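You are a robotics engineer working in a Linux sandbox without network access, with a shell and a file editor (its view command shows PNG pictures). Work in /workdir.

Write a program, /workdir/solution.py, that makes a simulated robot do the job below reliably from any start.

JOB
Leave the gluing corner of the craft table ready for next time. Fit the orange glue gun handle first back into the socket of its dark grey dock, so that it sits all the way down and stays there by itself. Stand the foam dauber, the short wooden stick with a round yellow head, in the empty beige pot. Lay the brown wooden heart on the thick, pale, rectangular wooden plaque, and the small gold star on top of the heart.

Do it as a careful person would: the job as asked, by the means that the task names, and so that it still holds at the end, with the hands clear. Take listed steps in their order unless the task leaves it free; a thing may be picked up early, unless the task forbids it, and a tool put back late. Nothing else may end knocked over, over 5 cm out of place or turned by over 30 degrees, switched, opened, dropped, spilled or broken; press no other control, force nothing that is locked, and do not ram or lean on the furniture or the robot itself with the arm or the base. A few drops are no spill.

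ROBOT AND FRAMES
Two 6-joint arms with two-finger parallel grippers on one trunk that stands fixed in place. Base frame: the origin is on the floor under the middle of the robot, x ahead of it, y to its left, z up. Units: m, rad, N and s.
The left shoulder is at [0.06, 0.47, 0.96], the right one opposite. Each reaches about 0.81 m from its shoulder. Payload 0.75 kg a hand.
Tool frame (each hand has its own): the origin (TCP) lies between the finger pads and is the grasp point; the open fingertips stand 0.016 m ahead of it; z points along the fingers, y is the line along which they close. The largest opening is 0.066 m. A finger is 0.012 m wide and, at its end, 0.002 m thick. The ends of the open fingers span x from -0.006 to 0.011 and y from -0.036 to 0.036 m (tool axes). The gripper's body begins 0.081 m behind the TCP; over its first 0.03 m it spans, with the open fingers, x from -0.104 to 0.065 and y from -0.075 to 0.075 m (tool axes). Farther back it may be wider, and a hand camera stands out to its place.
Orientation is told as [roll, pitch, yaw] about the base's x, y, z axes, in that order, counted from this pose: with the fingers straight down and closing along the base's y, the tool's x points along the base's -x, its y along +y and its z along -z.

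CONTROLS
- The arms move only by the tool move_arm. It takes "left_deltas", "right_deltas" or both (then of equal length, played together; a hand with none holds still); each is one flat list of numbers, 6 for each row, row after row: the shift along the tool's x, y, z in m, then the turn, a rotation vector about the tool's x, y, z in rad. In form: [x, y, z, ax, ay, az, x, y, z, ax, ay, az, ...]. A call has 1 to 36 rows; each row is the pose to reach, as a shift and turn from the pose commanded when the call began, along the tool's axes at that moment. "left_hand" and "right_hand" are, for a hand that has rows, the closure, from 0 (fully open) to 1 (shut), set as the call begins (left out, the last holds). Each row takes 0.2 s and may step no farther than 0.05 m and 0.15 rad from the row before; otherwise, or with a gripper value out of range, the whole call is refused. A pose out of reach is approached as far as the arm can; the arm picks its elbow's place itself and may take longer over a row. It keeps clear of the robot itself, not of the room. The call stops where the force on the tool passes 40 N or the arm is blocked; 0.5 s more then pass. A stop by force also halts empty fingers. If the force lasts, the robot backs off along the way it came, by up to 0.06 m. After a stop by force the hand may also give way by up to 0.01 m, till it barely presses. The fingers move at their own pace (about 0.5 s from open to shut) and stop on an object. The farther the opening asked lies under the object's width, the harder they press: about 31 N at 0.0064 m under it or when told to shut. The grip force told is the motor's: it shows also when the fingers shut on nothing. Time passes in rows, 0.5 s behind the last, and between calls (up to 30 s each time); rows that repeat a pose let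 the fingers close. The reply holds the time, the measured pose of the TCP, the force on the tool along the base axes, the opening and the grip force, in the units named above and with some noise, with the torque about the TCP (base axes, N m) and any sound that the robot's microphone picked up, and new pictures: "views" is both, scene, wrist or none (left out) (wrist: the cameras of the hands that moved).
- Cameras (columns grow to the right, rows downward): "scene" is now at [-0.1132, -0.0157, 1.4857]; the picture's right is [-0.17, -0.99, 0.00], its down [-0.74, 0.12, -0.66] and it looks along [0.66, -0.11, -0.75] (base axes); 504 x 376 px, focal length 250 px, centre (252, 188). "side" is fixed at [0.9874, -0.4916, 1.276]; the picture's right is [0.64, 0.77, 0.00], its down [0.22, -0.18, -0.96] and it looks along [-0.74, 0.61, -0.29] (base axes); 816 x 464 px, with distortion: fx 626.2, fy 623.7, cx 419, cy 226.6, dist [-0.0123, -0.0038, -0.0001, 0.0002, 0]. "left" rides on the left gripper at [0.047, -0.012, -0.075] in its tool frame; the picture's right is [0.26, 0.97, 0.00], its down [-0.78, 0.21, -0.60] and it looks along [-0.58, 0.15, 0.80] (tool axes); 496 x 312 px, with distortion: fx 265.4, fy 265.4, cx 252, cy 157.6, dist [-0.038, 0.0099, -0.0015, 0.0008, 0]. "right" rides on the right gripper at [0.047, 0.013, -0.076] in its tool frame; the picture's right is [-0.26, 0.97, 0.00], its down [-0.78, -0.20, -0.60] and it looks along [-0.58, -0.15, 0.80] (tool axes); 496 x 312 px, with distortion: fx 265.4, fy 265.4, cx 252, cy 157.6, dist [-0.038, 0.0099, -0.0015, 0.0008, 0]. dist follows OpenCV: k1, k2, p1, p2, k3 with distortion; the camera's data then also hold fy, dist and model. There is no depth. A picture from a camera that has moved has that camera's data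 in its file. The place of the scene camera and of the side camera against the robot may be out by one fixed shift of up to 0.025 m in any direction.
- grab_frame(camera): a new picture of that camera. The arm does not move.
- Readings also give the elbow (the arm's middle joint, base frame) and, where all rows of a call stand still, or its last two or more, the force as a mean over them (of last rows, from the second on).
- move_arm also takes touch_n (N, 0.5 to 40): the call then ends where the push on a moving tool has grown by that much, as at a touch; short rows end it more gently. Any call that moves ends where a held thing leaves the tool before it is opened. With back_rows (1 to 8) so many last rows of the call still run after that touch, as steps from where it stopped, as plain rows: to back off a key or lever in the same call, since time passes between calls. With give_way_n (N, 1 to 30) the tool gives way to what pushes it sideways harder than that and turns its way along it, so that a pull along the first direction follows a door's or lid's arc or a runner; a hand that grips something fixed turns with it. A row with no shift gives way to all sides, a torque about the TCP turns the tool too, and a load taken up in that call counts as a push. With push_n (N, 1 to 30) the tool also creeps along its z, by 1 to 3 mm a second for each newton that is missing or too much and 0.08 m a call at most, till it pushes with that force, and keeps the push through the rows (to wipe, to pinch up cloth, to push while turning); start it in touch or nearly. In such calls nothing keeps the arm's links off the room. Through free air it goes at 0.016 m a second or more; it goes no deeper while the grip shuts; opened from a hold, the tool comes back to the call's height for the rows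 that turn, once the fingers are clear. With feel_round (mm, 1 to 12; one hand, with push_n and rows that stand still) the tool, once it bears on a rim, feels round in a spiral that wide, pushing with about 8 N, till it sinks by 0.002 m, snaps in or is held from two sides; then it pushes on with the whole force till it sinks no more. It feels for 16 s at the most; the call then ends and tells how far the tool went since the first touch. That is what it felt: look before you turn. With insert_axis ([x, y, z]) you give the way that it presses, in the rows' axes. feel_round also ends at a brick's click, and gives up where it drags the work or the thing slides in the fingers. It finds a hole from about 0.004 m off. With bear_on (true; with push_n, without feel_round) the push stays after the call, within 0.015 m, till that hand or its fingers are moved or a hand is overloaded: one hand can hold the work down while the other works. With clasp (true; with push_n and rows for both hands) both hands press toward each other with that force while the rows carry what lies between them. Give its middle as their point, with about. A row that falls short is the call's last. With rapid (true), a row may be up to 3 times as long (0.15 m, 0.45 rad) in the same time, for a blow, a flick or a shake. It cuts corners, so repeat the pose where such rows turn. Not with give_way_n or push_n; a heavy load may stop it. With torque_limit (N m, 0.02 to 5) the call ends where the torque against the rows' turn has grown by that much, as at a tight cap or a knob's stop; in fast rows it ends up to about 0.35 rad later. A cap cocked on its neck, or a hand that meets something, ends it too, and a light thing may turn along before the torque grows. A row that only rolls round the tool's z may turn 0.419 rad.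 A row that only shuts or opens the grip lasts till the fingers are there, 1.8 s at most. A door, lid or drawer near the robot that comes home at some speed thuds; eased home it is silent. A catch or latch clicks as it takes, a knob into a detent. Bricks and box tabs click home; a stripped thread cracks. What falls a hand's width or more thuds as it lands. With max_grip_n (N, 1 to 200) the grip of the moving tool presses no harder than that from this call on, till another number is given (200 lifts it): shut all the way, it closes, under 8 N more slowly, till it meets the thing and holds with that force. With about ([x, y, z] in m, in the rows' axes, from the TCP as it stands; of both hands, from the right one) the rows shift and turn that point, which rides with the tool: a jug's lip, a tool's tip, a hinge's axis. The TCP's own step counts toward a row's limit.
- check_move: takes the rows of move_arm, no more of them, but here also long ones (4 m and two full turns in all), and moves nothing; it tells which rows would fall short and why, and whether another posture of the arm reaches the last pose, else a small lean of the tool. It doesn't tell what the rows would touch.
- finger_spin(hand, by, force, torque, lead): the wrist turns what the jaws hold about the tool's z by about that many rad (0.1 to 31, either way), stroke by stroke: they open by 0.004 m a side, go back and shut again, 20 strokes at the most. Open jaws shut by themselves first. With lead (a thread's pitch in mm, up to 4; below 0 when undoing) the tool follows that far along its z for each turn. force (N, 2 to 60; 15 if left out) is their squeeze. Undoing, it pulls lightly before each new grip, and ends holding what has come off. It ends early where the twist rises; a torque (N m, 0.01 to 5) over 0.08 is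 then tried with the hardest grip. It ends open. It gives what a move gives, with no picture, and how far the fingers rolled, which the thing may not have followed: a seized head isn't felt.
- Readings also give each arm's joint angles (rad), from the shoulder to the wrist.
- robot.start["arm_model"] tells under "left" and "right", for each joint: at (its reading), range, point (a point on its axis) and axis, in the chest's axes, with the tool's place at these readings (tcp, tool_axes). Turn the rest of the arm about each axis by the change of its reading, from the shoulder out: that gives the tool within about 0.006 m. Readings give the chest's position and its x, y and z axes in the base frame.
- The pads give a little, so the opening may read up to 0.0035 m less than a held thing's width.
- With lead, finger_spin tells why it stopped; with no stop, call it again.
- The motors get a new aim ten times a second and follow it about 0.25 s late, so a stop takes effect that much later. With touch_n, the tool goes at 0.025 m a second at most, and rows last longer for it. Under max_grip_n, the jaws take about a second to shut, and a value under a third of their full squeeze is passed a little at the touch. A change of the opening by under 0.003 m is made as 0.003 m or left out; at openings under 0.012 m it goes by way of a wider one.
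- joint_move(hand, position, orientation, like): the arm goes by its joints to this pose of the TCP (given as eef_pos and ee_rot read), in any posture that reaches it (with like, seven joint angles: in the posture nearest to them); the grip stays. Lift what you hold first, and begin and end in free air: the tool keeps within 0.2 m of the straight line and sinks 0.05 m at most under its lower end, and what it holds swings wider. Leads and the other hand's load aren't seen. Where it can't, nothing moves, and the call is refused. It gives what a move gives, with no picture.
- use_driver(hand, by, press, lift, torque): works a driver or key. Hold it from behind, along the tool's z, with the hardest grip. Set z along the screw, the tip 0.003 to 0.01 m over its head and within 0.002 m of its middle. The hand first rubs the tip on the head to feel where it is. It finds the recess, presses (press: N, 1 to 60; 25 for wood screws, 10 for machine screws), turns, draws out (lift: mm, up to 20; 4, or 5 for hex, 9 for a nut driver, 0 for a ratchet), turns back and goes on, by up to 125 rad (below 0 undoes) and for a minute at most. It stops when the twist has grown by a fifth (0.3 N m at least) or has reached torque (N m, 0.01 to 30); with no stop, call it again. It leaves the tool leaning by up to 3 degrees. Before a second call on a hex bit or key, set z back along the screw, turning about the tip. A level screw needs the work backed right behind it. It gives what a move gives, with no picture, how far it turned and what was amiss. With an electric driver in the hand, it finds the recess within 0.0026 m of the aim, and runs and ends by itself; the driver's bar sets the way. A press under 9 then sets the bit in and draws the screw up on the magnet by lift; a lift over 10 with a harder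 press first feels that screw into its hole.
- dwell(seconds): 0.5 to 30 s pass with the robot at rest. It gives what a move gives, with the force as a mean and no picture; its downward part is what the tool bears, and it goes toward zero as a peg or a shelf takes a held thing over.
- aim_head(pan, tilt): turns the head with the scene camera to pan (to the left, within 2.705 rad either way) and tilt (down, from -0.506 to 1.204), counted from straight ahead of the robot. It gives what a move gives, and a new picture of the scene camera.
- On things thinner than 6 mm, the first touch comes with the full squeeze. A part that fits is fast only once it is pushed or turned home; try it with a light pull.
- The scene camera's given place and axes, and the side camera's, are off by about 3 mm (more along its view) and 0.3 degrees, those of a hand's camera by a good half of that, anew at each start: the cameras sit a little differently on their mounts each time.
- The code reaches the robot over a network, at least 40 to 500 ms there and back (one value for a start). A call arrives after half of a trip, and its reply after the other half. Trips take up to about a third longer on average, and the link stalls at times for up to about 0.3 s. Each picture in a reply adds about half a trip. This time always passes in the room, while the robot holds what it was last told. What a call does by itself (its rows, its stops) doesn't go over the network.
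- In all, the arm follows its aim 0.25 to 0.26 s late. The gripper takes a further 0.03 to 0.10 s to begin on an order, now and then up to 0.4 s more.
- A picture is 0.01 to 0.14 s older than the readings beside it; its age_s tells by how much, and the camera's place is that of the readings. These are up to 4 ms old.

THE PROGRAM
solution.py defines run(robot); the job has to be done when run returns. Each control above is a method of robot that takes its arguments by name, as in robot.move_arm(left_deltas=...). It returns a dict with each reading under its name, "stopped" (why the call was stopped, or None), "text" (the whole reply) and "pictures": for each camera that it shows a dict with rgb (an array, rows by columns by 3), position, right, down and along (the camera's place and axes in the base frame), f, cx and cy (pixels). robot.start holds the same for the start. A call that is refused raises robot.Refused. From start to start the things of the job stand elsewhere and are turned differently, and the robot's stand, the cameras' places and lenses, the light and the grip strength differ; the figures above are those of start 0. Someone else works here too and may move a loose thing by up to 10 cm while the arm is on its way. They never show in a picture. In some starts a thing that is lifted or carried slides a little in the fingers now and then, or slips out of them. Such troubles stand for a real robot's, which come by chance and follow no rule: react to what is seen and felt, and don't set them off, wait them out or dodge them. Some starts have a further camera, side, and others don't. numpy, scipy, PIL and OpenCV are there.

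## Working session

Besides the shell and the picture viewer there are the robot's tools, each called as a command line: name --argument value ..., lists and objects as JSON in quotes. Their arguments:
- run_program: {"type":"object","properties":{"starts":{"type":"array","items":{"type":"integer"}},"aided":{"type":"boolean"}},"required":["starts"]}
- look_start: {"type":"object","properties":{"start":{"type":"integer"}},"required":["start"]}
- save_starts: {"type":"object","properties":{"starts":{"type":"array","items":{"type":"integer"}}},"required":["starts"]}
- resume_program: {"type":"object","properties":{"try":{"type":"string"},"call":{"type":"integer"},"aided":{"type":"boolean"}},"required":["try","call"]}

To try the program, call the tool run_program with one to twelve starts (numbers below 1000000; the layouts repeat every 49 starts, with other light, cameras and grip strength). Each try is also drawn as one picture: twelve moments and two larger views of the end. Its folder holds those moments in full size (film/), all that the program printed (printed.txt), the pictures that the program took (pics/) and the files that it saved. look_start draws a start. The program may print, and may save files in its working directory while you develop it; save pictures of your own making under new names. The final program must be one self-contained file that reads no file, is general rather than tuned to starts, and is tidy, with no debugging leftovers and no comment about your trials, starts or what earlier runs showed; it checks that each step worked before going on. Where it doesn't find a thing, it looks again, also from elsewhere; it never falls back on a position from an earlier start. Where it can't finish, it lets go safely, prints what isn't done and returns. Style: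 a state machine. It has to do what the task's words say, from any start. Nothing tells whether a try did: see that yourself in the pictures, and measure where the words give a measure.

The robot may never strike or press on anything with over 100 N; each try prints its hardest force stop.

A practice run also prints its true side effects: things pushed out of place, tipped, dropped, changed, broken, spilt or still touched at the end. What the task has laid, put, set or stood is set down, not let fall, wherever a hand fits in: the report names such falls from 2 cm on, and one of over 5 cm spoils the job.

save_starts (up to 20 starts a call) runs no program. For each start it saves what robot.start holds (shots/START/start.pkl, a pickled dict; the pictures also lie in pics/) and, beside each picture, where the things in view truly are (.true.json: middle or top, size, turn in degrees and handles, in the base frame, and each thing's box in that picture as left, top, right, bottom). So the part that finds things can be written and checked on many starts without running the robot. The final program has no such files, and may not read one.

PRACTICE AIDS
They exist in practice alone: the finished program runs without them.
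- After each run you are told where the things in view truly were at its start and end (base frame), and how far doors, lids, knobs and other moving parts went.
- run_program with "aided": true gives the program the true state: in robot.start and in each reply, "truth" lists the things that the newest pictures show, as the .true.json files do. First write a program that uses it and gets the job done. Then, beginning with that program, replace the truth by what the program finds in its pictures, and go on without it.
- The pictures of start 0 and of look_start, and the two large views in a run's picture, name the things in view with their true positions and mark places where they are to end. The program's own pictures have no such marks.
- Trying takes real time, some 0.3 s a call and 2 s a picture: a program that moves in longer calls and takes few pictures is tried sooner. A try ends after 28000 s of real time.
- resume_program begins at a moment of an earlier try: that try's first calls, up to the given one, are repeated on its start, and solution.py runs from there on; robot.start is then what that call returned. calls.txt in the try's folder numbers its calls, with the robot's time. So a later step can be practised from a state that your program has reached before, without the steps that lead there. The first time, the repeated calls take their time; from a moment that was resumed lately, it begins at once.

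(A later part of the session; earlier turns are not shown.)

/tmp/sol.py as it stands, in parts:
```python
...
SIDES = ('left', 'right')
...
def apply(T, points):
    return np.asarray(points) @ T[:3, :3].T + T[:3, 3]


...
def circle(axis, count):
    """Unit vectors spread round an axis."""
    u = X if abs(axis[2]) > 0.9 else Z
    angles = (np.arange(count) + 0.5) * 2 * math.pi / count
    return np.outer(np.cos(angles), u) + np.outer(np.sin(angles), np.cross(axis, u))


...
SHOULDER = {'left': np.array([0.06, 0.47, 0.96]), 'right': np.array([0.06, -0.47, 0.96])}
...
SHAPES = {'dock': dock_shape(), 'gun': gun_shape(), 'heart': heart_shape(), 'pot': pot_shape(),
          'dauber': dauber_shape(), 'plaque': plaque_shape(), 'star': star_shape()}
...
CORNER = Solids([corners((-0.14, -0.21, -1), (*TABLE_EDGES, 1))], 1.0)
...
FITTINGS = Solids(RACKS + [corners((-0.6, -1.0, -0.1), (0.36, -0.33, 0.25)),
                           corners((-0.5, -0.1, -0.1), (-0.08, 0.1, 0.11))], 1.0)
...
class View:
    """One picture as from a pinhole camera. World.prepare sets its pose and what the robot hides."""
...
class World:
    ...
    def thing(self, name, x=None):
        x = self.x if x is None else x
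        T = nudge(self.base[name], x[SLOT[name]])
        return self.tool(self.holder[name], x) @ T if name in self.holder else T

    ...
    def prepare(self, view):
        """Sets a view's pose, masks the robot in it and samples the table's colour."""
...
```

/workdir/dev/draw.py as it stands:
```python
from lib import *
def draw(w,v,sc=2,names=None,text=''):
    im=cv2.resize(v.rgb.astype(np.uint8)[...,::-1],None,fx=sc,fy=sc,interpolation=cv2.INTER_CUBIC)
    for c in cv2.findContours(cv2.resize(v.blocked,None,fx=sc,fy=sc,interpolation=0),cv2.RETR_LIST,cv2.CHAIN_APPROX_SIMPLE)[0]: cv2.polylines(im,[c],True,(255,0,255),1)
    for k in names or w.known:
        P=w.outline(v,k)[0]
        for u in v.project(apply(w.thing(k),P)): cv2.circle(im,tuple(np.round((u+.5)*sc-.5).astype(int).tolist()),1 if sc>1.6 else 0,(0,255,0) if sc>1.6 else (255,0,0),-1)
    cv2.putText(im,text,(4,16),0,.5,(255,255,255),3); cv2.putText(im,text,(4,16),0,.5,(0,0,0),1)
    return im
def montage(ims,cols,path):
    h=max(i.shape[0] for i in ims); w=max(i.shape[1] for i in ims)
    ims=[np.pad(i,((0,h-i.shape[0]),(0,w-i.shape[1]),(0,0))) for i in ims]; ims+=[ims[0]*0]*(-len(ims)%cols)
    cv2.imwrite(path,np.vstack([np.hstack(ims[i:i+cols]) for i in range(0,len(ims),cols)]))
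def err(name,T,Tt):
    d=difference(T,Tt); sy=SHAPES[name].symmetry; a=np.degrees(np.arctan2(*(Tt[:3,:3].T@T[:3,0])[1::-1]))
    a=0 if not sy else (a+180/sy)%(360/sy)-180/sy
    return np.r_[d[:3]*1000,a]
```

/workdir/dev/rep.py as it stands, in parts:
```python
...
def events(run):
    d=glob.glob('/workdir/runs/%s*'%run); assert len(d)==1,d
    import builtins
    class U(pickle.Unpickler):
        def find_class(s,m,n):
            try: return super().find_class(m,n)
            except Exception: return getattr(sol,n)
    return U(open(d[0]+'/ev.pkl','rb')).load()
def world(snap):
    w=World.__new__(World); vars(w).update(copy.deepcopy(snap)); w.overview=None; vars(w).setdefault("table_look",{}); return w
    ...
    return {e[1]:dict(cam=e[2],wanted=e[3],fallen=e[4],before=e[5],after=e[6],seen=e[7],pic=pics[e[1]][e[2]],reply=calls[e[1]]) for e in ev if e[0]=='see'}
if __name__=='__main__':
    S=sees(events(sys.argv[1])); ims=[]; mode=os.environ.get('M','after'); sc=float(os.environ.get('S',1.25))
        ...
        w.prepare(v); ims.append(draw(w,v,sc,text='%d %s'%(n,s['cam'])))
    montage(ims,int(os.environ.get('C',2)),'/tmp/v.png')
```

run_program --starts '[69,70,71,72,73,74,75,76,77,78,79,80]' --aided true

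```text
start 69: the program ran to its end; ended at 347 s after 115 calls; force stops 0; side effects: none; picture: runs/026_start69/film.png
truly, at the start (base frame, m): glue gun middle [0.57, -0.104, 0.928], turned 180.0 degrees; glue dock top [0.62, 0.05, 0.876], turned -90.0 degrees; foam dauber middle [0.438, 0.134, 0.91], turned 1.0 degrees; stir stick pot middle [0.34, 0.119, 0.9], turned 20.0 degrees; wooden heart middle [0.35, -0.045, 0.865], turned 172.0 degrees; pine plaque middle [0.401, -0.197, 0.867], turned -32.0 degrees; star charm middle [0.501, -0.211, 0.862], turned -72.0 degrees; gold foil seal middle [0.36, 0.22, 0.874], turned 180.0 degrees; gold foil seal middle [0.42, 0.22, 0.874], turned 180.0 degrees; foil seal rack middle [0.42, 0.22, 0.867], turned 180.0 degrees; gold foil seal middle [0.48, 0.22, 0.874], turned 180.0 degrees; glue gun dock power switch middle [0.56, 0.091, 0.879], slid to 0.0 (shut 0.0, open 0.012); glue gun trigger middle [0.57, -0.078, 0.938], turned to -0.0 degrees (shut 0.0, open 15.0); glue gun dock middle [0.58, 0.05, 0.881], turned -90.0 degrees; seal embosser lever middle [0.39, 0.465, 0.993], turned to -0.0 degrees (shut 0.0, open 55.0); seal embosser middle [0.39, 0.42, 0.888], turned 0.0 degrees
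truly, at the end (base frame, m): glue gun middle [0.614, 0.051, 0.944], turned -90.0 degrees; glue dock top [0.62, 0.05, 0.876], turned -90.0 degrees; foam dauber middle [0.438, 0.134, 0.91], turned 1.0 degrees; stir stick pot middle [0.34, 0.119, 0.9], turned 20.0 degrees; wooden heart middle [0.35, -0.045, 0.865], turned 172.0 degrees; pine plaque middle [0.401, -0.197, 0.867], turned -32.0 degrees; star charm middle [0.501, -0.211, 0.862], turned -72.0 degrees; seal embosser lever middle [0.39, 0.465, 0.993], turned to -0.0 degrees (shut 0.0, open 55.0); seal embosser middle [0.39, 0.42, 0.888], turned 0.0 degrees; gold foil seal middle [0.36, 0.22, 0.874], turned 180.0 degrees; gold foil seal middle [0.42, 0.22, 0.874], turned 180.0 degrees; foil seal rack middle [0.42, 0.22, 0.867], turned 180.0 degrees
truly, parts that move: glue gun dock power switch slides from 0 (shut) to 12 (open) mm: 0 at the start, 0 to 0 on the way, 0 at the end; glue gun trigger turns from 0 (shut) to 15 (open) degrees: -0 at the start, -0 to -0 on the way, -0 at the end; seal embosser lever turns from 0 (shut) to 55 (open) degrees: -0 at the start, -0 to -0 on the way, -0 at the end; roller embosser crank turns from 0 (shut) to 360 (open) degrees: 0 at the start, 0 to 0 on the way, 0 at the end; roller embosser roller turns from 0 (shut) to 360 (open) degrees: -0 at the start, -0 to -0 on the way, -0 at the end
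GRIP: the gun has slipped out
GRIP: the left arm was stopped: stopped in row 10 (left hand): the held thing left the tool; the commanded pose is now the measured one
Not done: the foam dauber in the pot; the heart on the plaque; the star on the heart.
calls 115 real 618s

start 70: the program ran to its end; ended at 132 s after 36 calls; force stops 0; side effects: none; picture: runs/026_start70/film.png
truly, at the start (base frame, m): glue gun middle [0.57, -0.053, 0.928], turned -180.0 degrees; glue dock top [0.62, 0.1, 0.876], turned -90.0 degrees; foam dauber middle [0.328, 0.077, 0.91], turned -43.0 degrees; stir stick pot middle [0.371, 0.161, 0.9], turned 49.0 degrees; wooden heart middle [0.35, -0.01, 0.865], turned -157.0 degrees; pine plaque middle [0.363, -0.136, 0.867], turned -150.0 degrees; star charm middle [0.463, -0.17, 0.862], turned 80.0 degrees; gold foil seal middle [0.36, 0.27, 0.874], turned -180.0 degrees; gold foil seal middle [0.42, 0.27, 0.874], turned -180.0 degrees; foil seal rack middle [0.42, 0.27, 0.867], turned -180.0 degrees; gold foil seal middle [0.48, 0.27, 0.874], turned -180.0 degrees; glue gun dock power switch middle [0.56, 0.141, 0.879], slid to 0.0 (shut 0.0, open 0.012); glue gun trigger middle [0.57, -0.027, 0.938], turned to -0.0 degrees (shut 0.0, open 15.0); glue gun dock middle [0.58, 0.1, 0.881], turned -90.0 degrees; seal embosser lever middle [0.39, 0.515, 0.993], turned to -0.0 degrees (shut 0.0, open 55.0); seal embosser middle [0.39, 0.47, 0.888], turned 0.0 degrees
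truly, at the end (base frame, m): glue gun middle [0.682, -0.064, 0.878], turned 150.0 degrees; glue dock top [0.62, 0.1, 0.876], turned -90.0 degrees; foam dauber middle [0.328, 0.077, 0.91], turned -43.0 degrees; stir stick pot middle [0.371, 0.161, 0.9], turned 49.0 degrees; wooden heart middle [0.35, -0.01, 0.865], turned -157.0 degrees; pine plaque middle [0.363, -0.136, 0.867], turned -150.0 degrees; star charm middle [0.463, -0.17, 0.862], turned 80.0 degrees; seal embosser lever middle [0.39, 0.515, 0.993], turned to -0.0 degrees (shut 0.0, open 55.0); seal embosser middle [0.39, 0.47, 0.888], turned 0.0 degrees; gold foil seal middle [0.36, 0.27, 0.874], turned -180.0 degrees; gold foil seal middle [0.42, 0.27, 0.874], turned -180.0 degrees; foil seal rack middle [0.42, 0.27, 0.867], turned -180.0 degrees; gold foil seal middle [0.48, 0.27, 0.874], turned -180.0 degrees
truly, parts that move: glue gun dock power switch slides from 0 (shut) to 12 (open) mm: 0 at the start, 0 to 0 on the way, 0 at the end; glue gun trigger turns from 0 (shut) to 15 (open) degrees: -0 at the start, -0 to -0 on the way, -0 at the end; seal embosser lever turns from 0 (shut) to 55 (open) degrees: -0 at the start, -0 to -0 on the way, -0 at the end
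CARRY: the gun has slipped out
Not done: the glue gun in its dock; the foam dauber in the pot; the heart on the plaque; the star on the heart.
calls 36 real 308s

start 71: the program ran to its end; ended at 967 s after 312 calls; force stops 0; side effects: none; picture: runs/026_start71/film.png
truly, at the start (base frame, m): glue gun middle [0.62, -0.054, 0.928], turned 180.0 degrees; glue dock top [0.67, 0.1, 0.876], turned -90.0 degrees; foam dauber middle [0.478, 0.058, 0.91], turned -66.0 degrees; stir stick pot middle [0.39, 0.176, 0.9], turned 25.0 degrees; wooden heart middle [0.393, 0.014, 0.865], turned 78.0 degrees; pine plaque middle [0.459, -0.128, 0.867], turned -108.0 degrees; star charm middle [0.595, -0.181, 0.862], turned -153.0 degrees; gold foil seal middle [0.41, 0.27, 0.874], turned 180.0 degrees; gold foil seal middle [0.47, 0.27, 0.874], turned 180.0 degrees; foil seal rack middle [0.47, 0.27, 0.867], turned 180.0 degrees; gold foil seal middle [0.53, 0.27, 0.874], turned 180.0 degrees; glue gun trigger middle [0.62, -0.028, 0.938], turned to -0.0 degrees (shut 0.0, open 15.0); glue gun dock power switch middle [0.61, 0.141, 0.879], slid to 0.0 (shut 0.0, open 0.012); glue gun dock middle [0.63, 0.1, 0.881], turned -90.0 degrees
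truly, at the end (base frame, m): glue gun middle [0.665, 0.1, 0.944], turned -90.0 degrees; glue dock top [0.67, 0.1, 0.876], turned -90.0 degrees; foam dauber middle [0.363, 0.021, 0.878], turned -48.0 degrees; stir stick pot middle [0.39, 0.176, 0.9], turned 25.0 degrees; wooden heart middle [0.385, 0.003, 0.865], turned 85.0 degrees; pine plaque middle [0.457, -0.137, 0.867], turned -104.0 degrees; star charm middle [0.595, -0.181, 0.862], turned -153.0 degrees; seal embosser lever middle [0.44, 0.515, 0.993], turned to -0.0 degrees (shut 0.0, open 55.0); seal embosser middle [0.44, 0.47, 0.888], turned 0.0 degrees; gold foil seal middle [0.41, 0.27, 0.874], turned 180.0 degrees; gold foil seal middle [0.47, 0.27, 0.874], turned 180.0 degrees; foil seal rack middle [0.47, 0.27, 0.867], turned 180.0 degrees; gold foil seal middle [0.53, 0.27, 0.874], turned 180.0 degrees
truly, parts that move: glue gun trigger turns from 0 (shut) to 15 (open) degrees: -0 at the start, -0 to -0 on the way, -0 at the end; glue gun dock power switch slides from 0 (shut) to 12 (open) mm: 0 at the start, 0 to 0 on the way, 0 at the end; seal embosser lever turns from 0 (shut) to 55 (open) degrees: -0 at the start, -0 to -0 on the way, -0 at the end; roller embosser crank turns from 0 (shut) to 360 (open) degrees: 0 at the start, 0 to 0 on the way, 0 at the end; roller embosser roller turns from 0 (shut) to 360 (open) degrees: -0 at the start, -0 to -0 on the way, -0 at the end
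CARRY: the gun has slipped out
REACH: there is no free way for the left arm
CARRY: the left arm was stopped: stopped in row 7 (left hand): the held thing left the tool; the commanded pose is now the measured one
GRIP: the right arm was stopped: stopped in row 11 (right hand): the held thing left the tool; the commanded pose is now the measured one
Not done: the foam dauber in the pot; the heart on the plaque; the star on the heart.
calls 312 real 1837s

start 72: the program ran to its end; ended at 119 s after 32 calls; force stops 0; side effects: none; picture: runs/026_start72/film.png
truly, at the start (base frame, m): glue gun middle [0.57, -0.054, 0.928], turned 180.0 degrees; glue dock top [0.62, 0.1, 0.876], turned -90.0 degrees; foam dauber middle [0.431, 0.14, 0.91], turned 155.0 degrees; stir stick pot middle [0.338, 0.166, 0.9], turned 10.0 degrees; wooden heart middle [0.407, 0.006, 0.865], turned 71.0 degrees; pine plaque middle [0.41, -0.122, 0.867], turned -70.0 degrees; star charm middle [0.508, -0.102, 0.862], turned -131.0 degrees; gold foil seal middle [0.36, 0.27, 0.874], turned 180.0 degrees; gold foil seal middle [0.42, 0.27, 0.874], turned 180.0 degrees; foil seal rack middle [0.42, 0.27, 0.867], turned 180.0 degrees; gold foil seal middle [0.48, 0.27, 0.874], turned 180.0 degrees; glue gun trigger middle [0.57, -0.028, 0.938], turned to -0.0 degrees (shut 0.0, open 15.0); glue gun dock power switch middle [0.56, 0.141, 0.879], slid to 0.0 (shut 0.0, open 0.012); glue gun dock middle [0.58, 0.1, 0.881], turned -90.0 degrees; seal embosser lever middle [0.39, 0.515, 0.993], turned to -0.0 degrees (shut 0.0, open 55.0)
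truly, at the end (base frame, m): glue gun middle [0.611, -0.035, 0.878], turned 174.0 degrees; glue dock top [0.62, 0.1, 0.876], turned -90.0 degrees; foam dauber middle [0.431, 0.14, 0.91], turned 155.0 degrees; stir stick pot middle [0.338, 0.166, 0.9], turned 10.0 degrees; wooden heart middle [0.407, 0.006, 0.865], turned 71.0 degrees; pine plaque middle [0.41, -0.122, 0.867], turned -70.0 degrees; star charm middle [0.508, -0.102, 0.862], turned -131.0 degrees; seal embosser lever middle [0.39, 0.515, 0.993], turned to -0.0 degrees (shut 0.0, open 55.0); seal embosser middle [0.39, 0.47, 0.888], turned 0.0 degrees; gold foil seal middle [0.36, 0.27, 0.874], turned 180.0 degrees; gold foil seal middle [0.42, 0.27, 0.874], turned 180.0 degrees; foil seal rack middle [0.42, 0.27, 0.867], turned 180.0 degrees; gold foil seal middle [0.48, 0.27, 0.874], turned 180.0 degrees
truly, parts that move: glue gun trigger turns from 0 (shut) to 15 (open) degrees: -0 at the start, -0 to -0 on the way, -0 at the end; glue gun dock power switch slides from 0 (shut) to 12 (open) mm: 0 at the start, 0 to 0 on the way, 0 at the end; seal embosser lever turns from 0 (shut) to 55 (open) degrees: -0 at the start, -0 to -0 on the way, -0 at the end
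CARRY: the gun has slipped out
Not done: the glue gun in its dock; the foam dauber in the pot; the heart on the plaque; the star on the heart.
calls 32 real 252s

start 73: the program ran to its end; ended at 127 s after 33 calls; force stops 0; side effects: none; picture: runs/026_start73/film.png
truly, at the start (base frame, m): glue gun middle [0.57, -0.053, 0.928], turned -180.0 degrees; glue dock top [0.62, 0.1, 0.876], turned -90.0 degrees; foam dauber middle [0.359, 0.116, 0.91], turned -5.0 degrees; stir stick pot middle [0.4, 0.18, 0.9], turned 180.0 degrees; wooden heart middle [0.326, 0.002, 0.865], turned 93.0 degrees; pine plaque middle [0.373, -0.137, 0.867], turned -122.0 degrees; star charm middle [0.507, -0.06, 0.862], turned -62.0 degrees; gold foil seal middle [0.36, 0.27, 0.874], turned -180.0 degrees; gold foil seal middle [0.42, 0.27, 0.874], turned -180.0 degrees; foil seal rack middle [0.42, 0.27, 0.867], turned -180.0 degrees; gold foil seal middle [0.48, 0.27, 0.874], turned -180.0 degrees; glue gun trigger middle [0.57, -0.027, 0.938], turned to -0.0 degrees (shut 0.0, open 15.0); glue gun dock power switch middle [0.56, 0.141, 0.879], slid to 0.0 (shut 0.0, open 0.012); glue gun dock middle [0.58, 0.1, 0.881], turned -90.0 degrees; seal embosser lever middle [0.39, 0.515, 0.993], turned to -0.0 degrees (shut 0.0, open 55.0)
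truly, at the end (base frame, m): glue gun middle [0.61, -0.026, 0.883], turned -86.0 degrees; glue dock top [0.62, 0.102, 0.876], turned -89.0 degrees; foam dauber middle [0.359, 0.116, 0.91], turned -5.0 degrees; stir stick pot middle [0.4, 0.18, 0.9], turned 180.0 degrees; wooden heart middle [0.326, 0.002, 0.865], turned 93.0 degrees; pine plaque middle [0.373, -0.137, 0.867], turned -122.0 degrees; star charm middle [0.507, -0.06, 0.862], turned -61.0 degrees; seal embosser lever middle [0.39, 0.515, 0.993], turned to -0.0 degrees (shut 0.0, open 55.0); seal embosser middle [0.39, 0.47, 0.888], turned 0.0 degrees; gold foil seal middle [0.36, 0.27, 0.874], turned -180.0 degrees; gold foil seal middle [0.42, 0.27, 0.874], turned -180.0 degrees; foil seal rack middle [0.42, 0.27, 0.867], turned -180.0 degrees; gold foil seal middle [0.48, 0.27, 0.874], turned -180.0 degrees
truly, parts that move: glue gun trigger turns from 0 (shut) to 15 (open) degrees: -0 at the start, -0 to -0 on the way, -0 at the end; glue gun dock power switch slides from 0 (shut) to 12 (open) mm: 0 at the start, 0 to 0.1 on the way, 0.1 at the end; seal embosser lever turns from 0 (shut) to 55 (open) degrees: -0 at the start, -0 to -0 on the way, -0 at the end
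CARRY: the gun has slipped out
Not done: the glue gun in its dock; the foam dauber in the pot; the heart on the plaque; the star on the heart.
calls 33 real 308s

start 74: the program ran to its end; ended at 128 s after 32 calls; force stops 0; side effects: none; picture: runs/026_start74/film.png
truly, at the start (base frame, m): glue gun middle [0.57, -0.003, 0.928], turned -180.0 degrees; glue dock top [0.62, 0.15, 0.876], turned -90.0 degrees; foam dauber middle [0.412, 0.15, 0.91], turned 132.0 degrees; stir stick pot middle [0.348, 0.235, 0.9], turned 115.0 degrees; wooden heart middle [0.38, 0.055, 0.865], turned -180.0 degrees; pine plaque middle [0.348, -0.048, 0.867], turned 165.0 degrees; star charm middle [0.475, -0.071, 0.862], turned 39.0 degrees; gold foil seal middle [0.36, 0.32, 0.874], turned -180.0 degrees; gold foil seal middle [0.42, 0.32, 0.874], turned -180.0 degrees; foil seal rack middle [0.42, 0.32, 0.867], turned -180.0 degrees; gold foil seal middle [0.48, 0.32, 0.874], turned -180.0 degrees; glue gun trigger middle [0.57, 0.023, 0.938], turned to -0.0 degrees (shut 0.0, open 15.0); glue gun dock power switch middle [0.56, 0.191, 0.879], slid to 0.0 (shut 0.0, open 0.012); glue gun dock middle [0.58, 0.15, 0.881], turned -90.0 degrees; seal embosser lever middle [0.39, 0.565, 0.993], turned to -0.0 degrees (shut 0.0, open 55.0); seal embosser middle [0.39, 0.52, 0.888], turned 0.0 degrees
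truly, at the end (base frame, m): glue gun middle [0.651, 0.006, 0.878], turned -174.0 degrees; glue dock top [0.62, 0.15, 0.876], turned -90.0 degrees; foam dauber middle [0.412, 0.15, 0.91], turned 132.0 degrees; stir stick pot middle [0.348, 0.235, 0.9], turned 115.0 degrees; wooden heart middle [0.38, 0.055, 0.865], turned -180.0 degrees; pine plaque middle [0.348, -0.048, 0.867], turned 165.0 degrees; star charm middle [0.475, -0.071, 0.862], turned 39.0 degrees; seal embosser lever middle [0.39, 0.565, 0.993], turned to -0.0 degrees (shut 0.0, open 55.0); seal embosser middle [0.39, 0.52, 0.888], turned 0.0 degrees; gold foil seal middle [0.36, 0.32, 0.874], turned -180.0 degrees; gold foil seal middle [0.42, 0.32, 0.874], turned -180.0 degrees; foil seal rack middle [0.42, 0.32, 0.867], turned -180.0 degrees; gold foil seal middle [0.48, 0.32, 0.874], turned -180.0 degrees
truly, parts that move: glue gun trigger turns from 0 (shut) to 15 (open) degrees: -0 at the start, -0 to -0 on the way, -0 at the end; glue gun dock power switch slides from 0 (shut) to 12 (open) mm: 0 at the start, 0 to 0 on the way, 0 at the end; seal embosser lever turns from 0 (shut) to 55 (open) degrees: -0 at the start, -0 to -0 on the way, -0 at the end
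CARRY: the right arm was stopped: stopped in row 5 (right hand): the held thing left the tool; the commanded pose is now the measured one
Not done: the glue gun in its dock; the foam dauber in the pot; the heart on the plaque; the star on the heart.
calls 32 real 278s

start 75: the program ran to its end; ended at 1232 s after 226 calls; force stops 0; side effects: glue gun on the floor; picture: runs/026_start75/film.png
truly, at the start (base frame, m): glue gun middle [0.62, -0.103, 0.928], turned -180.0 degrees; glue dock top [0.67, 0.05, 0.876], turned -90.0 degrees; foam dauber middle [0.487, 0.027, 0.91], turned -99.0 degrees; stir stick pot middle [0.435, 0.121, 0.9], turned -180.0 degrees; wooden heart middle [0.452, -0.054, 0.865], turned -77.0 degrees; pine plaque middle [0.498, -0.21, 0.867], turned -7.0 degrees; star charm middle [0.62, -0.235, 0.862], turned -161.0 degrees; gold foil seal middle [0.41, 0.22, 0.874], turned -180.0 degrees; gold foil seal middle [0.47, 0.22, 0.874], turned -180.0 degrees; foil seal rack middle [0.47, 0.22, 0.867], turned -180.0 degrees; gold foil seal middle [0.53, 0.22, 0.874], turned -180.0 degrees; glue gun trigger middle [0.62, -0.077, 0.938], turned to -0.0 degrees (shut 0.0, open 15.0); glue gun dock power switch middle [0.61, 0.091, 0.879], slid to 0.0 (shut 0.0, open 0.012); seal embosser lever middle [0.44, 0.465, 0.993], turned to -0.0 degrees (shut 0.0, open 55.0); glue gun dock middle [0.63, 0.05, 0.881], turned -90.0 degrees
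truly, at the end (base frame, m): glue gun middle [0.266, 0.018, 0.045], turned 149.0 degrees; glue dock top [0.67, 0.05, 0.876], turned -90.0 degrees; foam dauber middle [0.487, 0.027, 0.91], turned -99.0 degrees; stir stick pot middle [0.435, 0.121, 0.9], turned -180.0 degrees; wooden heart middle [0.452, -0.054, 0.865], turned -77.0 degrees; pine plaque middle [0.498, -0.21, 0.867], turned -7.0 degrees; star charm middle [0.62, -0.235, 0.862], turned -161.0 degrees; seal embosser lever middle [0.44, 0.465, 0.993], turned to -0.0 degrees (shut 0.0, open 55.0); seal embosser middle [0.44, 0.42, 0.888], turned 0.0 degrees; gold foil seal middle [0.41, 0.22, 0.874], turned -180.0 degrees; gold foil seal middle [0.47, 0.22, 0.874], turned -180.0 degrees; foil seal rack middle [0.47, 0.22, 0.867], turned -180.0 degrees
truly, parts that move: glue gun trigger turns from 0 (shut) to 15 (open) degrees: -0 at the start, -0 to -0 on the way, -0 at the end; glue gun dock power switch slides from 0 (shut) to 12 (open) mm: 0 at the start, 0 to 0 on the way, 0 at the end; seal embosser lever turns from 0 (shut) to 55 (open) degrees: -0 at the start, -0 to -0 on the way, -0 at the end; roller embosser crank turns from 0 (shut) to 360 (open) degrees: 0 at the start, 0 to 0 on the way, 0 at the end; roller embosser roller turns from 0 (shut) to 360 (open) degrees: -0 at the start, -0 to -0 on the way, -0 at the end
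CARRY: the gun has slipped out
Not done: the glue gun in its dock; the foam dauber in the pot; the heart on the plaque; the star on the heart.
calls 226 real 2725s

start 76: the program ran to its end; ended at 385 s after 130 calls; force stops 0; side effects: none; picture: runs/026_start76/film.png
truly, at the start (base frame, m): glue gun middle [0.57, -0.004, 0.928], turned 180.0 degrees; glue dock top [0.62, 0.15, 0.876], turned -90.0 degrees; foam dauber middle [0.369, 0.15, 0.91], turned -13.0 degrees; stir stick pot middle [0.372, 0.23, 0.9], turned -110.0 degrees; wooden heart middle [0.365, 0.058, 0.865], turned -77.0 degrees; pine plaque middle [0.474, -0.029, 0.867], turned 97.0 degrees; star charm middle [0.438, -0.122, 0.862], turned 158.0 degrees; gold foil seal middle [0.36, 0.32, 0.874], turned 180.0 degrees; gold foil seal middle [0.42, 0.32, 0.874], turned 180.0 degrees; foil seal rack middle [0.42, 0.32, 0.867], turned 180.0 degrees; gold foil seal middle [0.48, 0.32, 0.874], turned 180.0 degrees; glue gun dock power switch middle [0.56, 0.191, 0.879], slid to 0.0 (shut 0.0, open 0.012); glue gun trigger middle [0.57, 0.022, 0.938], turned to -0.0 degrees (shut 0.0, open 15.0); glue gun dock middle [0.58, 0.15, 0.881], turned -90.0 degrees; seal embosser lever middle [0.39, 0.565, 0.993], turned to -0.0 degrees (shut 0.0, open 55.0); greeting card middle [0.637, 0.285, 0.874], turned 180.0 degrees
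truly, at the end (base frame, m): glue gun middle [0.613, 0.148, 0.944], turned -91.0 degrees; glue dock top [0.62, 0.15, 0.876], turned -90.0 degrees; foam dauber middle [0.398, 0.094, 0.874], turned 33.0 degrees; stir stick pot middle [0.362, 0.229, 0.9], turned -134.0 degrees; wooden heart middle [0.364, 0.055, 0.865], turned -77.0 degrees; pine plaque middle [0.474, -0.029, 0.867], turned 97.0 degrees; star charm middle [0.438, -0.122, 0.862], turned 158.0 degrees; seal embosser lever middle [0.39, 0.565, 0.993], turned to -0.0 degrees (shut 0.0, open 55.0); seal embosser middle [0.39, 0.52, 0.888], turned 0.0 degrees; gold foil seal middle [0.36, 0.32, 0.874], turned 180.0 degrees; gold foil seal middle [0.42, 0.32, 0.874], turned 180.0 degrees; foil seal rack middle [0.42, 0.32, 0.867], turned 180.0 degrees; gold foil seal middle [0.48, 0.32, 0.874], turned 180.0 degrees
truly, parts that move: glue gun dock power switch slides from 0 (shut) to 12 (open) mm: 0 at the start, 0 to 0 on the way, 0 at the end; glue gun trigger turns from 0 (shut) to 15 (open) degrees: -0 at the start, -0 to -0 on the way, -0 at the end; seal embosser lever turns from 0 (shut) to 55 (open) degrees: -0 at the start, -0 to -0 on the way, -0 at the end; roller embosser crank turns from 0 (shut) to 360 (open) degrees: 0 at the start, 0 to 0 on the way, 0 at the end
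CARRY: the gun has slipped out
Not done: the foam dauber in the pot; the heart on the plaque; the star on the heart.
calls 130 real 716s

start 77: the program ran to its end; ended at 573 s after 204 calls; force stops 0; side effects: none; picture: runs/026_start77/film.png
truly, at the start (base frame, m): glue gun middle [0.57, -0.103, 0.928], turned -180.0 degrees; glue dock top [0.62, 0.05, 0.876], turned -90.0 degrees; foam dauber middle [0.4, 0.06, 0.91], turned 3.0 degrees; stir stick pot middle [0.433, 0.13, 0.9], turned -98.0 degrees; wooden heart middle [0.366, -0.046, 0.865], turned 66.0 degrees; pine plaque middle [0.384, -0.2, 0.867], turned 119.0 degrees; star charm middle [0.495, -0.186, 0.862], turned -14.0 degrees; gold foil seal middle [0.36, 0.22, 0.874], turned -180.0 degrees; gold foil seal middle [0.42, 0.22, 0.874], turned -180.0 degrees; foil seal rack middle [0.42, 0.22, 0.867], turned -180.0 degrees; gold foil seal middle [0.48, 0.22, 0.874], turned -180.0 degrees; glue gun dock power switch middle [0.56, 0.091, 0.879], slid to 0.0 (shut 0.0, open 0.012); glue gun trigger middle [0.57, -0.077, 0.938], turned to -0.0 degrees (shut 0.0, open 15.0); glue gun dock middle [0.58, 0.05, 0.881], turned -90.0 degrees; seal embosser lever middle [0.39, 0.465, 0.993], turned to -0.0 degrees (shut 0.0, open 55.0); greeting card middle [0.637, 0.185, 0.874], turned -180.0 degrees
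truly, at the end (base frame, m): glue gun middle [0.614, 0.05, 0.944], turned -90.0 degrees; glue dock top [0.62, 0.05, 0.876], turned -90.0 degrees; foam dauber middle [0.4, 0.06, 0.91], turned 3.0 degrees; stir stick pot middle [0.433, 0.13, 0.9], turned -98.0 degrees; wooden heart middle [0.366, -0.046, 0.865], turned 66.0 degrees; pine plaque middle [0.384, -0.2, 0.867], turned 119.0 degrees; star charm middle [0.495, -0.187, 0.862], turned -15.0 degrees; seal embosser lever middle [0.39, 0.465, 0.993], turned to -0.0 degrees (shut 0.0, open 55.0); seal embosser middle [0.39, 0.42, 0.888], turned 0.0 degrees; gold foil seal middle [0.36, 0.22, 0.874], turned -180.0 degrees; gold foil seal middle [0.42, 0.22, 0.874], turned -180.0 degrees; foil seal rack middle [0.42, 0.22, 0.867], turned -180.0 degrees; gold foil seal middle [0.48, 0.22, 0.874], turned -180.0 degrees
truly, parts that move: glue gun dock power switch slides from 0 (shut) to 12 (open) mm: 0 at the start, 0 to 0 on the way, 0 at the end; glue gun trigger turns from 0 (shut) to 15 (open) degrees: -0 at the start, -0 to -0 on the way, -0 at the end; seal embosser lever turns from 0 (shut) to 55 (open) degrees: -0 at the start, -0 to -0 on the way, -0 at the end; roller embosser crank turns from 0 (shut) to 360 (open) degrees: 0 at the start, 0 to 0 on the way, 0 at the end; roller embosser roller turns from 0 (shut) to 360 (open) degrees: -0 at the start, -0 to -0 on the way, -0 at the end
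GRIP: the right arm was stopped: stopped in row 11 (right hand): the held thing left the tool; the commanded pose is now the measured one
CARRY: the gun has slipped out
Not done: the foam dauber in the pot; the heart on the plaque; the star on the heart.
calls 204 real 1112s

start 78: the program ran to its end; ended at 1343 s after 217 calls; force stops 0; side effects: card blank tipped; card blank was pushed out of place; card blank was pushed out of place; picture: runs/026_start78/film.png
truly, at the start (base frame, m): glue gun middle [0.57, -0.004, 0.928], turned 180.0 degrees; glue dock top [0.62, 0.15, 0.876], turned -90.0 degrees; foam dauber middle [0.394, 0.132, 0.91], turned -134.0 degrees; stir stick pot middle [0.416, 0.23, 0.9], turned -83.0 degrees; wooden heart middle [0.494, -0.001, 0.865], turned 3.0 degrees; pine plaque middle [0.349, -0.068, 0.867], turned 84.0 degrees; star charm middle [0.469, -0.112, 0.862], turned 62.0 degrees; gold foil seal middle [0.36, 0.32, 0.874], turned 180.0 degrees; gold foil seal middle [0.42, 0.32, 0.874], turned 180.0 degrees; foil seal rack middle [0.42, 0.32, 0.867], turned 180.0 degrees; gold foil seal middle [0.48, 0.32, 0.874], turned 180.0 degrees; glue gun trigger middle [0.57, 0.022, 0.938], turned to -0.0 degrees (shut 0.0, open 15.0); glue gun dock power switch middle [0.56, 0.191, 0.879], slid to 0.0 (shut 0.0, open 0.012); glue gun dock middle [0.58, 0.15, 0.881], turned -90.0 degrees; seal embosser lever middle [0.39, 0.565, 0.993], turned to -0.0 degrees (shut 0.0, open 55.0); greeting card middle [0.637, 0.285, 0.874], turned 180.0 degrees
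truly, at the end (base frame, m): glue gun middle [0.679, 0.237, 0.891], turned -154.0 degrees; glue dock top [0.62, 0.15, 0.876], turned -90.0 degrees; foam dauber middle [0.394, 0.132, 0.91], turned -134.0 degrees; stir stick pot middle [0.416, 0.23, 0.9], turned -83.0 degrees; wooden heart middle [0.511, -0.036, 0.865], turned 86.0 degrees; pine plaque middle [0.349, -0.068, 0.867], turned 84.0 degrees; star charm middle [0.469, -0.112, 0.862], turned 62.0 degrees; seal embosser lever middle [0.39, 0.565, 0.993], turned to -0.0 degrees (shut 0.0, open 55.0); seal embosser middle [0.39, 0.52, 0.888], turned 0.0 degrees; gold foil seal middle [0.36, 0.32, 0.874], turned 180.0 degrees; gold foil seal middle [0.42, 0.32, 0.874], turned 180.0 degrees; foil seal rack middle [0.42, 0.32, 0.867], turned 180.0 degrees; gold foil seal middle [0.48, 0.32, 0.874], turned 180.0 degrees
truly, parts that move: glue gun trigger turns from 0 (shut) to 15 (open) degrees: -0 at the start, -0 to -0 on the way, -0 at the end; glue gun dock power switch slides from 0 (shut) to 12 (open) mm: 0 at the start, 0 to 0 on the way, 0 at the end; seal embosser lever turns from 0 (shut) to 55 (open) degrees: -0 at the start, -0 to -0 on the way, -0 at the end; roller embosser crank turns from 0 (shut) to 360 (open) degrees: 0 at the start, 0 to 0 on the way, 0 at the end; roller embosser roller turns from 0 (shut) to 360 (open) degrees: -0 at the start, -0 to -0 on the way, -0 at the end
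CARRY: the gun has slipped out
Not done: the glue gun in its dock; the foam dauber in the pot; the heart on the plaque; the star on the heart.
calls 217 real 2767s

start 79: the program ran to its end; ended at 246 s after 98 calls; force stops 0; side effects: none; picture: runs/026_start79/film.png
truly, at the start (base frame, m): glue gun middle [0.57, -0.104, 0.928], turned 180.0 degrees; glue dock top [0.62, 0.05, 0.876], turned -90.0 degrees; foam dauber middle [0.407, 0.028, 0.91], turned -52.0 degrees; stir stick pot middle [0.392, 0.119, 0.9], turned 72.0 degrees; wooden heart middle [0.327, -0.034, 0.865], turned -84.0 degrees; pine plaque middle [0.382, -0.156, 0.867], turned 164.0 degrees; star charm middle [0.516, -0.103, 0.862], turned -79.0 degrees; gold foil seal middle [0.36, 0.22, 0.874], turned 180.0 degrees; gold foil seal middle [0.42, 0.22, 0.874], turned 180.0 degrees; foil seal rack middle [0.42, 0.22, 0.867], turned 180.0 degrees; glue gun trigger middle [0.57, -0.078, 0.938], turned to -0.0 degrees (shut 0.0, open 15.0); gold foil seal middle [0.48, 0.22, 0.874], turned 180.0 degrees; seal embosser lever middle [0.39, 0.465, 0.993], turned to -0.0 degrees (shut 0.0, open 55.0); glue gun dock power switch middle [0.56, 0.091, 0.879], slid to 0.0 (shut 0.0, open 0.012); seal embosser middle [0.39, 0.42, 0.888], turned 0.0 degrees; glue gun dock middle [0.58, 0.05, 0.881], turned -90.0 degrees
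truly, at the end (base frame, m): glue gun middle [0.614, 0.048, 0.944], turned -90.0 degrees; glue dock top [0.62, 0.05, 0.876], turned -90.0 degrees; foam dauber middle [0.407, 0.028, 0.91], turned -52.0 degrees; stir stick pot middle [0.392, 0.119, 0.9], turned 72.0 degrees; wooden heart middle [0.327, -0.034, 0.865], turned -84.0 degrees; pine plaque middle [0.382, -0.156, 0.867], turned 164.0 degrees; star charm middle [0.516, -0.103, 0.862], turned -79.0 degrees; seal embosser lever middle [0.39, 0.465, 0.993], turned to -0.0 degrees (shut 0.0, open 55.0); seal embosser middle [0.39, 0.42, 0.888], turned 0.0 degrees; gold foil seal middle [0.36, 0.22, 0.874], turned 180.0 degrees; gold foil seal middle [0.42, 0.22, 0.874], turned 180.0 degrees; foil seal rack middle [0.42, 0.22, 0.867], turned 180.0 degrees
truly, parts that move: glue gun trigger turns from 0 (shut) to 15 (open) degrees: -0 at the start, -0 to -0 on the way, -0 at the end; seal embosser lever turns from 0 (shut) to 55 (open) degrees: -0 at the start, -0 to -0 on the way, -0 at the end; glue gun dock power switch slides from 0 (shut) to 12 (open) mm: 0 at the start, 0 to 0 on the way, 0 at the end
CARRY: the gun has slipped out
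Not done: the foam dauber in the pot; the heart on the plaque; the star on the heart.
calls 98 real 469s

start 80: the program ran to its end; ended at 873 s after 263 calls; force stops 0; side effects: none; picture: runs/026_start80/film.png
truly, at the start (base frame, m): glue gun middle [0.57, -0.054, 0.928], turned 180.0 degrees; glue dock top [0.62, 0.1, 0.876], turned -90.0 degrees; foam dauber middle [0.393, 0.079, 0.91], turned 111.0 degrees; stir stick pot middle [0.372, 0.176, 0.9], turned 132.0 degrees; wooden heart middle [0.407, 0.001, 0.865], turned 166.0 degrees; pine plaque middle [0.4, -0.131, 0.867], turned -37.0 degrees; star charm middle [0.503, -0.134, 0.862], turned 40.0 degrees; gold foil seal middle [0.36, 0.27, 0.874], turned 180.0 degrees; gold foil seal middle [0.42, 0.27, 0.874], turned 180.0 degrees; foil seal rack middle [0.42, 0.27, 0.867], turned 180.0 degrees; gold foil seal middle [0.48, 0.27, 0.874], turned 180.0 degrees; glue gun trigger middle [0.57, -0.028, 0.938], turned to -0.0 degrees (shut 0.0, open 15.0); glue gun dock power switch middle [0.56, 0.141, 0.879], slid to 0.0 (shut 0.0, open 0.012); glue gun dock middle [0.58, 0.1, 0.881], turned -90.0 degrees; seal embosser lever middle [0.39, 0.515, 0.993], turned to -0.0 degrees (shut 0.0, open 55.0); seal embosser middle [0.39, 0.47, 0.888], turned 0.0 degrees
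truly, at the end (base frame, m): glue gun middle [0.614, 0.102, 0.944], turned -90.0 degrees; glue dock top [0.62, 0.1, 0.876], turned -90.0 degrees; foam dauber middle [0.393, 0.079, 0.91], turned 111.0 degrees; stir stick pot middle [0.372, 0.176, 0.9], turned 132.0 degrees; wooden heart middle [0.407, 0.001, 0.865], turned 166.0 degrees; pine plaque middle [0.4, -0.131, 0.867], turned -37.0 degrees; star charm middle [0.503, -0.134, 0.862], turned 40.0 degrees; seal embosser lever middle [0.39, 0.515, 0.993], turned to -0.0 degrees (shut 0.0, open 55.0); seal embosser middle [0.39, 0.47, 0.888], turned 0.0 degrees; gold foil seal middle [0.36, 0.27, 0.874], turned 180.0 degrees; gold foil seal middle [0.42, 0.27, 0.874], turned 180.0 degrees; foil seal rack middle [0.42, 0.27, 0.867], turned 180.0 degrees; gold foil seal middle [0.48, 0.27, 0.874], turned 180.0 degrees
truly, parts that move: glue gun trigger turns from 0 (shut) to 15 (open) degrees: -0 at the start, -0 to -0 on the way, -0 at the end; glue gun dock power switch slides from 0 (shut) to 12 (open) mm: 0 at the start, 0 to 0 on the way, 0 at the end; seal embosser lever turns from 0 (shut) to 55 (open) degrees: -0 at the start, -0 to -0 on the way, -0 at the end; roller embosser crank turns from 0 (shut) to 360 (open) degrees: 0 at the start, 0 to 0 on the way, 0 at the end
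CARRY: the gun has slipped out
CARRY: there is no free way for the right arm
CARRY: there is no free way for the right arm
CARRY: there is no free way for the right arm
CARRY: there is no free way for the right arm
CARRY: there is no free way for the right arm
CARRY: there is no free way for the right arm
CARRY: there is no free way for the right arm
CARRY: there is no free way for the right arm
put_back: there is no free way for the right arm
CARRY: there is no free way for the right arm
CARRY: there is no free way for the right arm
CARRY: there is no free way for the right arm
CARRY: there is no free way for the right arm
CARRY: there is no free way for the right arm
CARRY: there is no free way for the right arm
CARRY: there is no free way for the right arm
CARRY: there is no free way for the right arm
put_back: there is no free way for the right arm
Not done: the foam dauber in the pot; the heart on the plaque; the star on the heart.
calls 263 real 1724s
```

```bash
cd /workdir; sed -n 131,215p src/p1_geometry.py; for r in 70 72 73 74; do grep -E "END (gun|dock)|drop plan|truth" runs/026_start$r/log.txt; done
```

```text
# ---------------------------------------------------------------------------------- the arms

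SHOULDER = {'left': np.array([0.06, 0.47, 0.96]), 'right': np.array([0.06, -0.47, 0.96])}
UPPER_ARM, FOREARM, HAND = np.array([0.0595, 0, 0.3]), 0.3, 0.1997
FINGERS_DOWN = turn(math.pi * Y)
OPEN = 0.066
PARKED = np.array([0, -0.28, 1.40, 0, 2.02, 0])
JOINT_LIMITS = np.array([(-1.9, -1.0, 0.74, -2.2, 0.40, -2.78), (1.9, 1.08, 2.40, 2.2, 2.03, 2.78)])
JOINT_COMFORT = np.array([(-1.6, -0.7, 1.12, -1.9, 0.70, -2.48), (1.6, 0.78, 2.10, 1.9, 1.73, 2.48)])
STRETCHED = 0.95   # with the elbow straighter than this, the joints' friction alone may read as a force stop

UPPER_ARM_BODY = Solids([corners((-0.035, -0.045, 0.05), (0.035, 0.045, 0.3)),
                         corners((-0.035, -0.05, 0.26), (0.09, 0.05, 0.335))], 0.03)
FOREARM_BODY = Solids([corners((-0.03, -0.045, -0.03), (0.03, 0.045, 0.19)),
                       corners((-0.035, -0.04, 0.19), (0.035, 0.04, 0.325))], 0.03)
HAND_BODY = Solids([corners((-0.030, -0.076, -0.098), (0.036, 0.076, -0.068)),
                    corners((-0.106, -0.030, -0.137), (-0.030, 0.030, -0.086)),
                    corners((0.036, -0.027, -0.097), (0.067, 0.027, -0.068)),
                    corners((-0.036, -0.036, -0.225), (0.036, 0.036, -0.098))], 0.015)
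FINGER_TIP = np.array([(0.0083, 0, 0.016), (-0.0017, 0, 0.016)])
FINGER_ROOT = np.array([(0.0244, 0, -0.042), (-0.0225, 0, -0.042)])
FINGER_FACE = np.vstack([np.linspace(*FINGER_TIP, 20), *np.linspace(FINGER_TIP, FINGER_ROOT, 60)])
FINGER_BODY = Solids([np.vstack([FINGER_TIP, FINGER_TIP + 0.0025 * Y, FINGER_ROOT + 0.0058 * Y,
                                 [(0.0198, 0.0272, -0.042), (-0.0170, 0.0272, -0.042)]]),
                      corners((-0.026, 0.0058, -0.070), (0.026, 0.028, -0.042)),
                      corners((0.026, 0.0058, -0.070), (0.034, 0.022, -0.052))], 0.004)


def link_poses(side, q):
    """The poses of upper arm, forearm and tool at the joint angles q."""
    upper = shift(SHOULDER[side]) @ turn(q[0] * Z) @ turn(q[1] * Y)
    fore = upper @ shift(UPPER_ARM) @ turn(q[2] * Y)
    tool = fore @ shift(FOREARM * Z) @ turn(q[3] * Z) @ turn(q[4] * Y) @ turn(q[5] * Z) @ shift(HAND * Z)
    return upper, fore, tool


def tool_pose(side, q):
    return link_poses(side, q)[2]


def joint_angles(side, T):
    """The joint angles, elbow up, for one tool pose or an array of them."""
    wrist = T[..., :3, 3] - HAND * T[..., :3, 2] - SHOULDER[side]
    upper, offset = norm(UPPER_ARM), math.atan2(UPPER_ARM[0], UPPER_ARM[2])
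    bend = np.arccos(np.clip(((wrist ** 2).sum(-1) - upper ** 2 - FOREARM ** 2) / (2 * upper * FOREARM), -1, 1))
    waist = np.arctan2(wrist[..., 1], wrist[..., 0])
    lean = (np.arctan2(norm(wrist[..., :2], axis=-1), wrist[..., 2])
            - np.arctan2(FOREARM * np.sin(bend), upper + FOREARM * np.cos(bend)))
    cw, sw, cp, sp = (f(a)[..., None] for a in (waist, lean + bend) for f in (np.cos, np.sin))
    ahead, across = cw * T[..., 0, :3] + sw * T[..., 1, :3], cw * T[..., 1, :3] - sw * T[..., 0, :3]
    below, along = cp * ahead - sp * T[..., 2, :3], sp * ahead + cp * T[..., 2, :3]
    return np.stack([waist, lean - offset, bend + offset, np.arctan2(across[..., 2], below[..., 2]),
                     np.arccos(np.clip(along[..., 2], -1, 1)), np.arctan2(along[..., 1], -along[..., 0])], -1)


def strain(side, T, slack=0.0):
    """The cost of tool poses for the arm; infinite near the limits of its joints, less so with slack (rad)."""
    q = joint_angles(side, T)
    inside = ((q >= JOINT_LIMITS[0] - slack) & (q <= JOINT_LIMITS[1] + slack)).all(-1)
    outside_comfort = (q - np.clip(q, *JOINT_COMFORT)) / 0.3
    stretch = np.maximum(STRETCHED - q[..., 2], 0) / 0.07
    return np.where(inside, outside_comfort ** 2 @ [1, 1, 1.5, 1, 1, 1] + stretch ** 2, np.inf)


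def upward(q):
    """The direction of up in the tool's axes, for an array of joint angles."""
    pitch = q[..., 1] + q[..., 2]
    xy = -np.sin(pitch) * np.exp(-1j * q[..., 3])
    zx = (np.cos(pitch) + 1j * xy.real) * np.exp(-1j * q[..., 4])
    xy = (zx.imag + 1j * xy.imag) * np.exp(-1j * q[..., 5])
    return np.stack([xy.real, xy.imag, zx.real], -1)


def finger_poses(tool, opening):
    """The poses of both fingers; the second is the mirror image of the first."""
    return [tool @ np.diag([1, sign, 1, 1]) @ shift(opening / 2 * Y) for sign in (1, -1)]


def arm_parts(side, q, opening):
    """Pairs of body and pose that make up an arm, the fingers last."""
    upper, fore, tool = link_poses(side, q)
    return [(UPPER_ARM_BODY, upper), (FOREARM_BODY, fore), (HAND_BODY, tool),
            *((FINGER_BODY, T) for T in finger_poses(tool, opening))]


drop plan ('gun', 1, 13)
  truth ([0.682, -0.064, 0.878], 150.0, 89)
END dock [625.   99.9 859.8] yaw 180 tilt 0.1
END gun [625.5 -37.4 876.4] yaw 61 tilt 90.6
drop plan ('gun', 1, 16)
  truth ([0.611, -0.035, 0.878], 174.0, 89)
END dock [624.1  95.7 859.8] yaw 180 tilt 0.1
END gun [546.2 -39.  875.1] yaw 84 tilt 88.2
drop plan ('gun', 1, 15)
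  truth ([0.61, -0.026, 0.883], -86.0, 88)
END dock [616.3 101.6 859.7] yaw 180 tilt 0.2
END gun [543.7 -55.3 880. ] yaw 111 tilt 88.4
drop plan ('gun', 1, 18)
END dock [620.  150.4 859.8] yaw 180 tilt 0.3
END gun [583.1  -7.7 875.1] yaw 96 tilt 88.1
```

```bash
cd /workdir/dev; export PYTHONPATH=.:$PYTHONPATH; cat > top.py <<'EOF'
from rep import *
def last_state(run,name='PLAN',k=-2):
    ev=events(run); st=[e for e in ev if e[0]=='state' and e[2]==name]
    e=st[k] if k<0 else [e for e in st if e[1]==k][-1]
    w,dd,j=pickle.loads(e[3]); W=world(w)
    v=[View('scene',p[2]['scene']) for p in ev if p[0]=='pic' and 'scene' in p[2] and p[1]<=e[1]]; W.overview=v[0]
    W0=world([s for s in ev if s[0]=='see' and s[2]=='scene'][0][6]); W0.prepare(v[0])
    return W,j
def top(W,extra=(),text='',S=900):
    im=np.full((int(.75*S),int(.6*S),3),255,np.uint8)[:, :, :].copy(); im=np.full((int(.55*S),int(.65*S),3),255,np.uint8)
    px=lambda P:np.c_[(0.33-P[:,1])*S,(0.80-P[:,0])*S].astype(np.int32)
    def body(b,T,c):
        for f in b.frames: cv2.polylines(im,[cv2.convexHull(px(apply(T,f)))],True,c,1)
    body(CORNER,W.thing('dock'),(200,200,200)); body(FITTINGS,W.thing('dock'),(150,200,150))
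    for n in W.base: body(SHAPES[n].solids,W.thing(n),(230,90,0) if n=='gun' else (60,60,60))
    for s in SIDES:
        for r in (.6,.7): cv2.circle(im,tuple(map(int,px(SHOULDER[s][None])[0])),int(r*S),(180,180,255),1)
    for b,T,c in extra: body(b,T,c)
    cv2.putText(im,text,(5,15),0,.5,(0,0,0),1); return im
if __name__=='__main__':
    ims=[top(last_state(r)[0],text=r) for r in sys.argv[1:]]; montage(ims,2,'/tmp/v.png')
EOF
python top.py 026_start70 026_start72 026_start73 026_start74; ls -la /tmp/v.png
```

```text
-rw-r--r-- 1 agent agent 99373 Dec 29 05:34 /tmp/v.png
```

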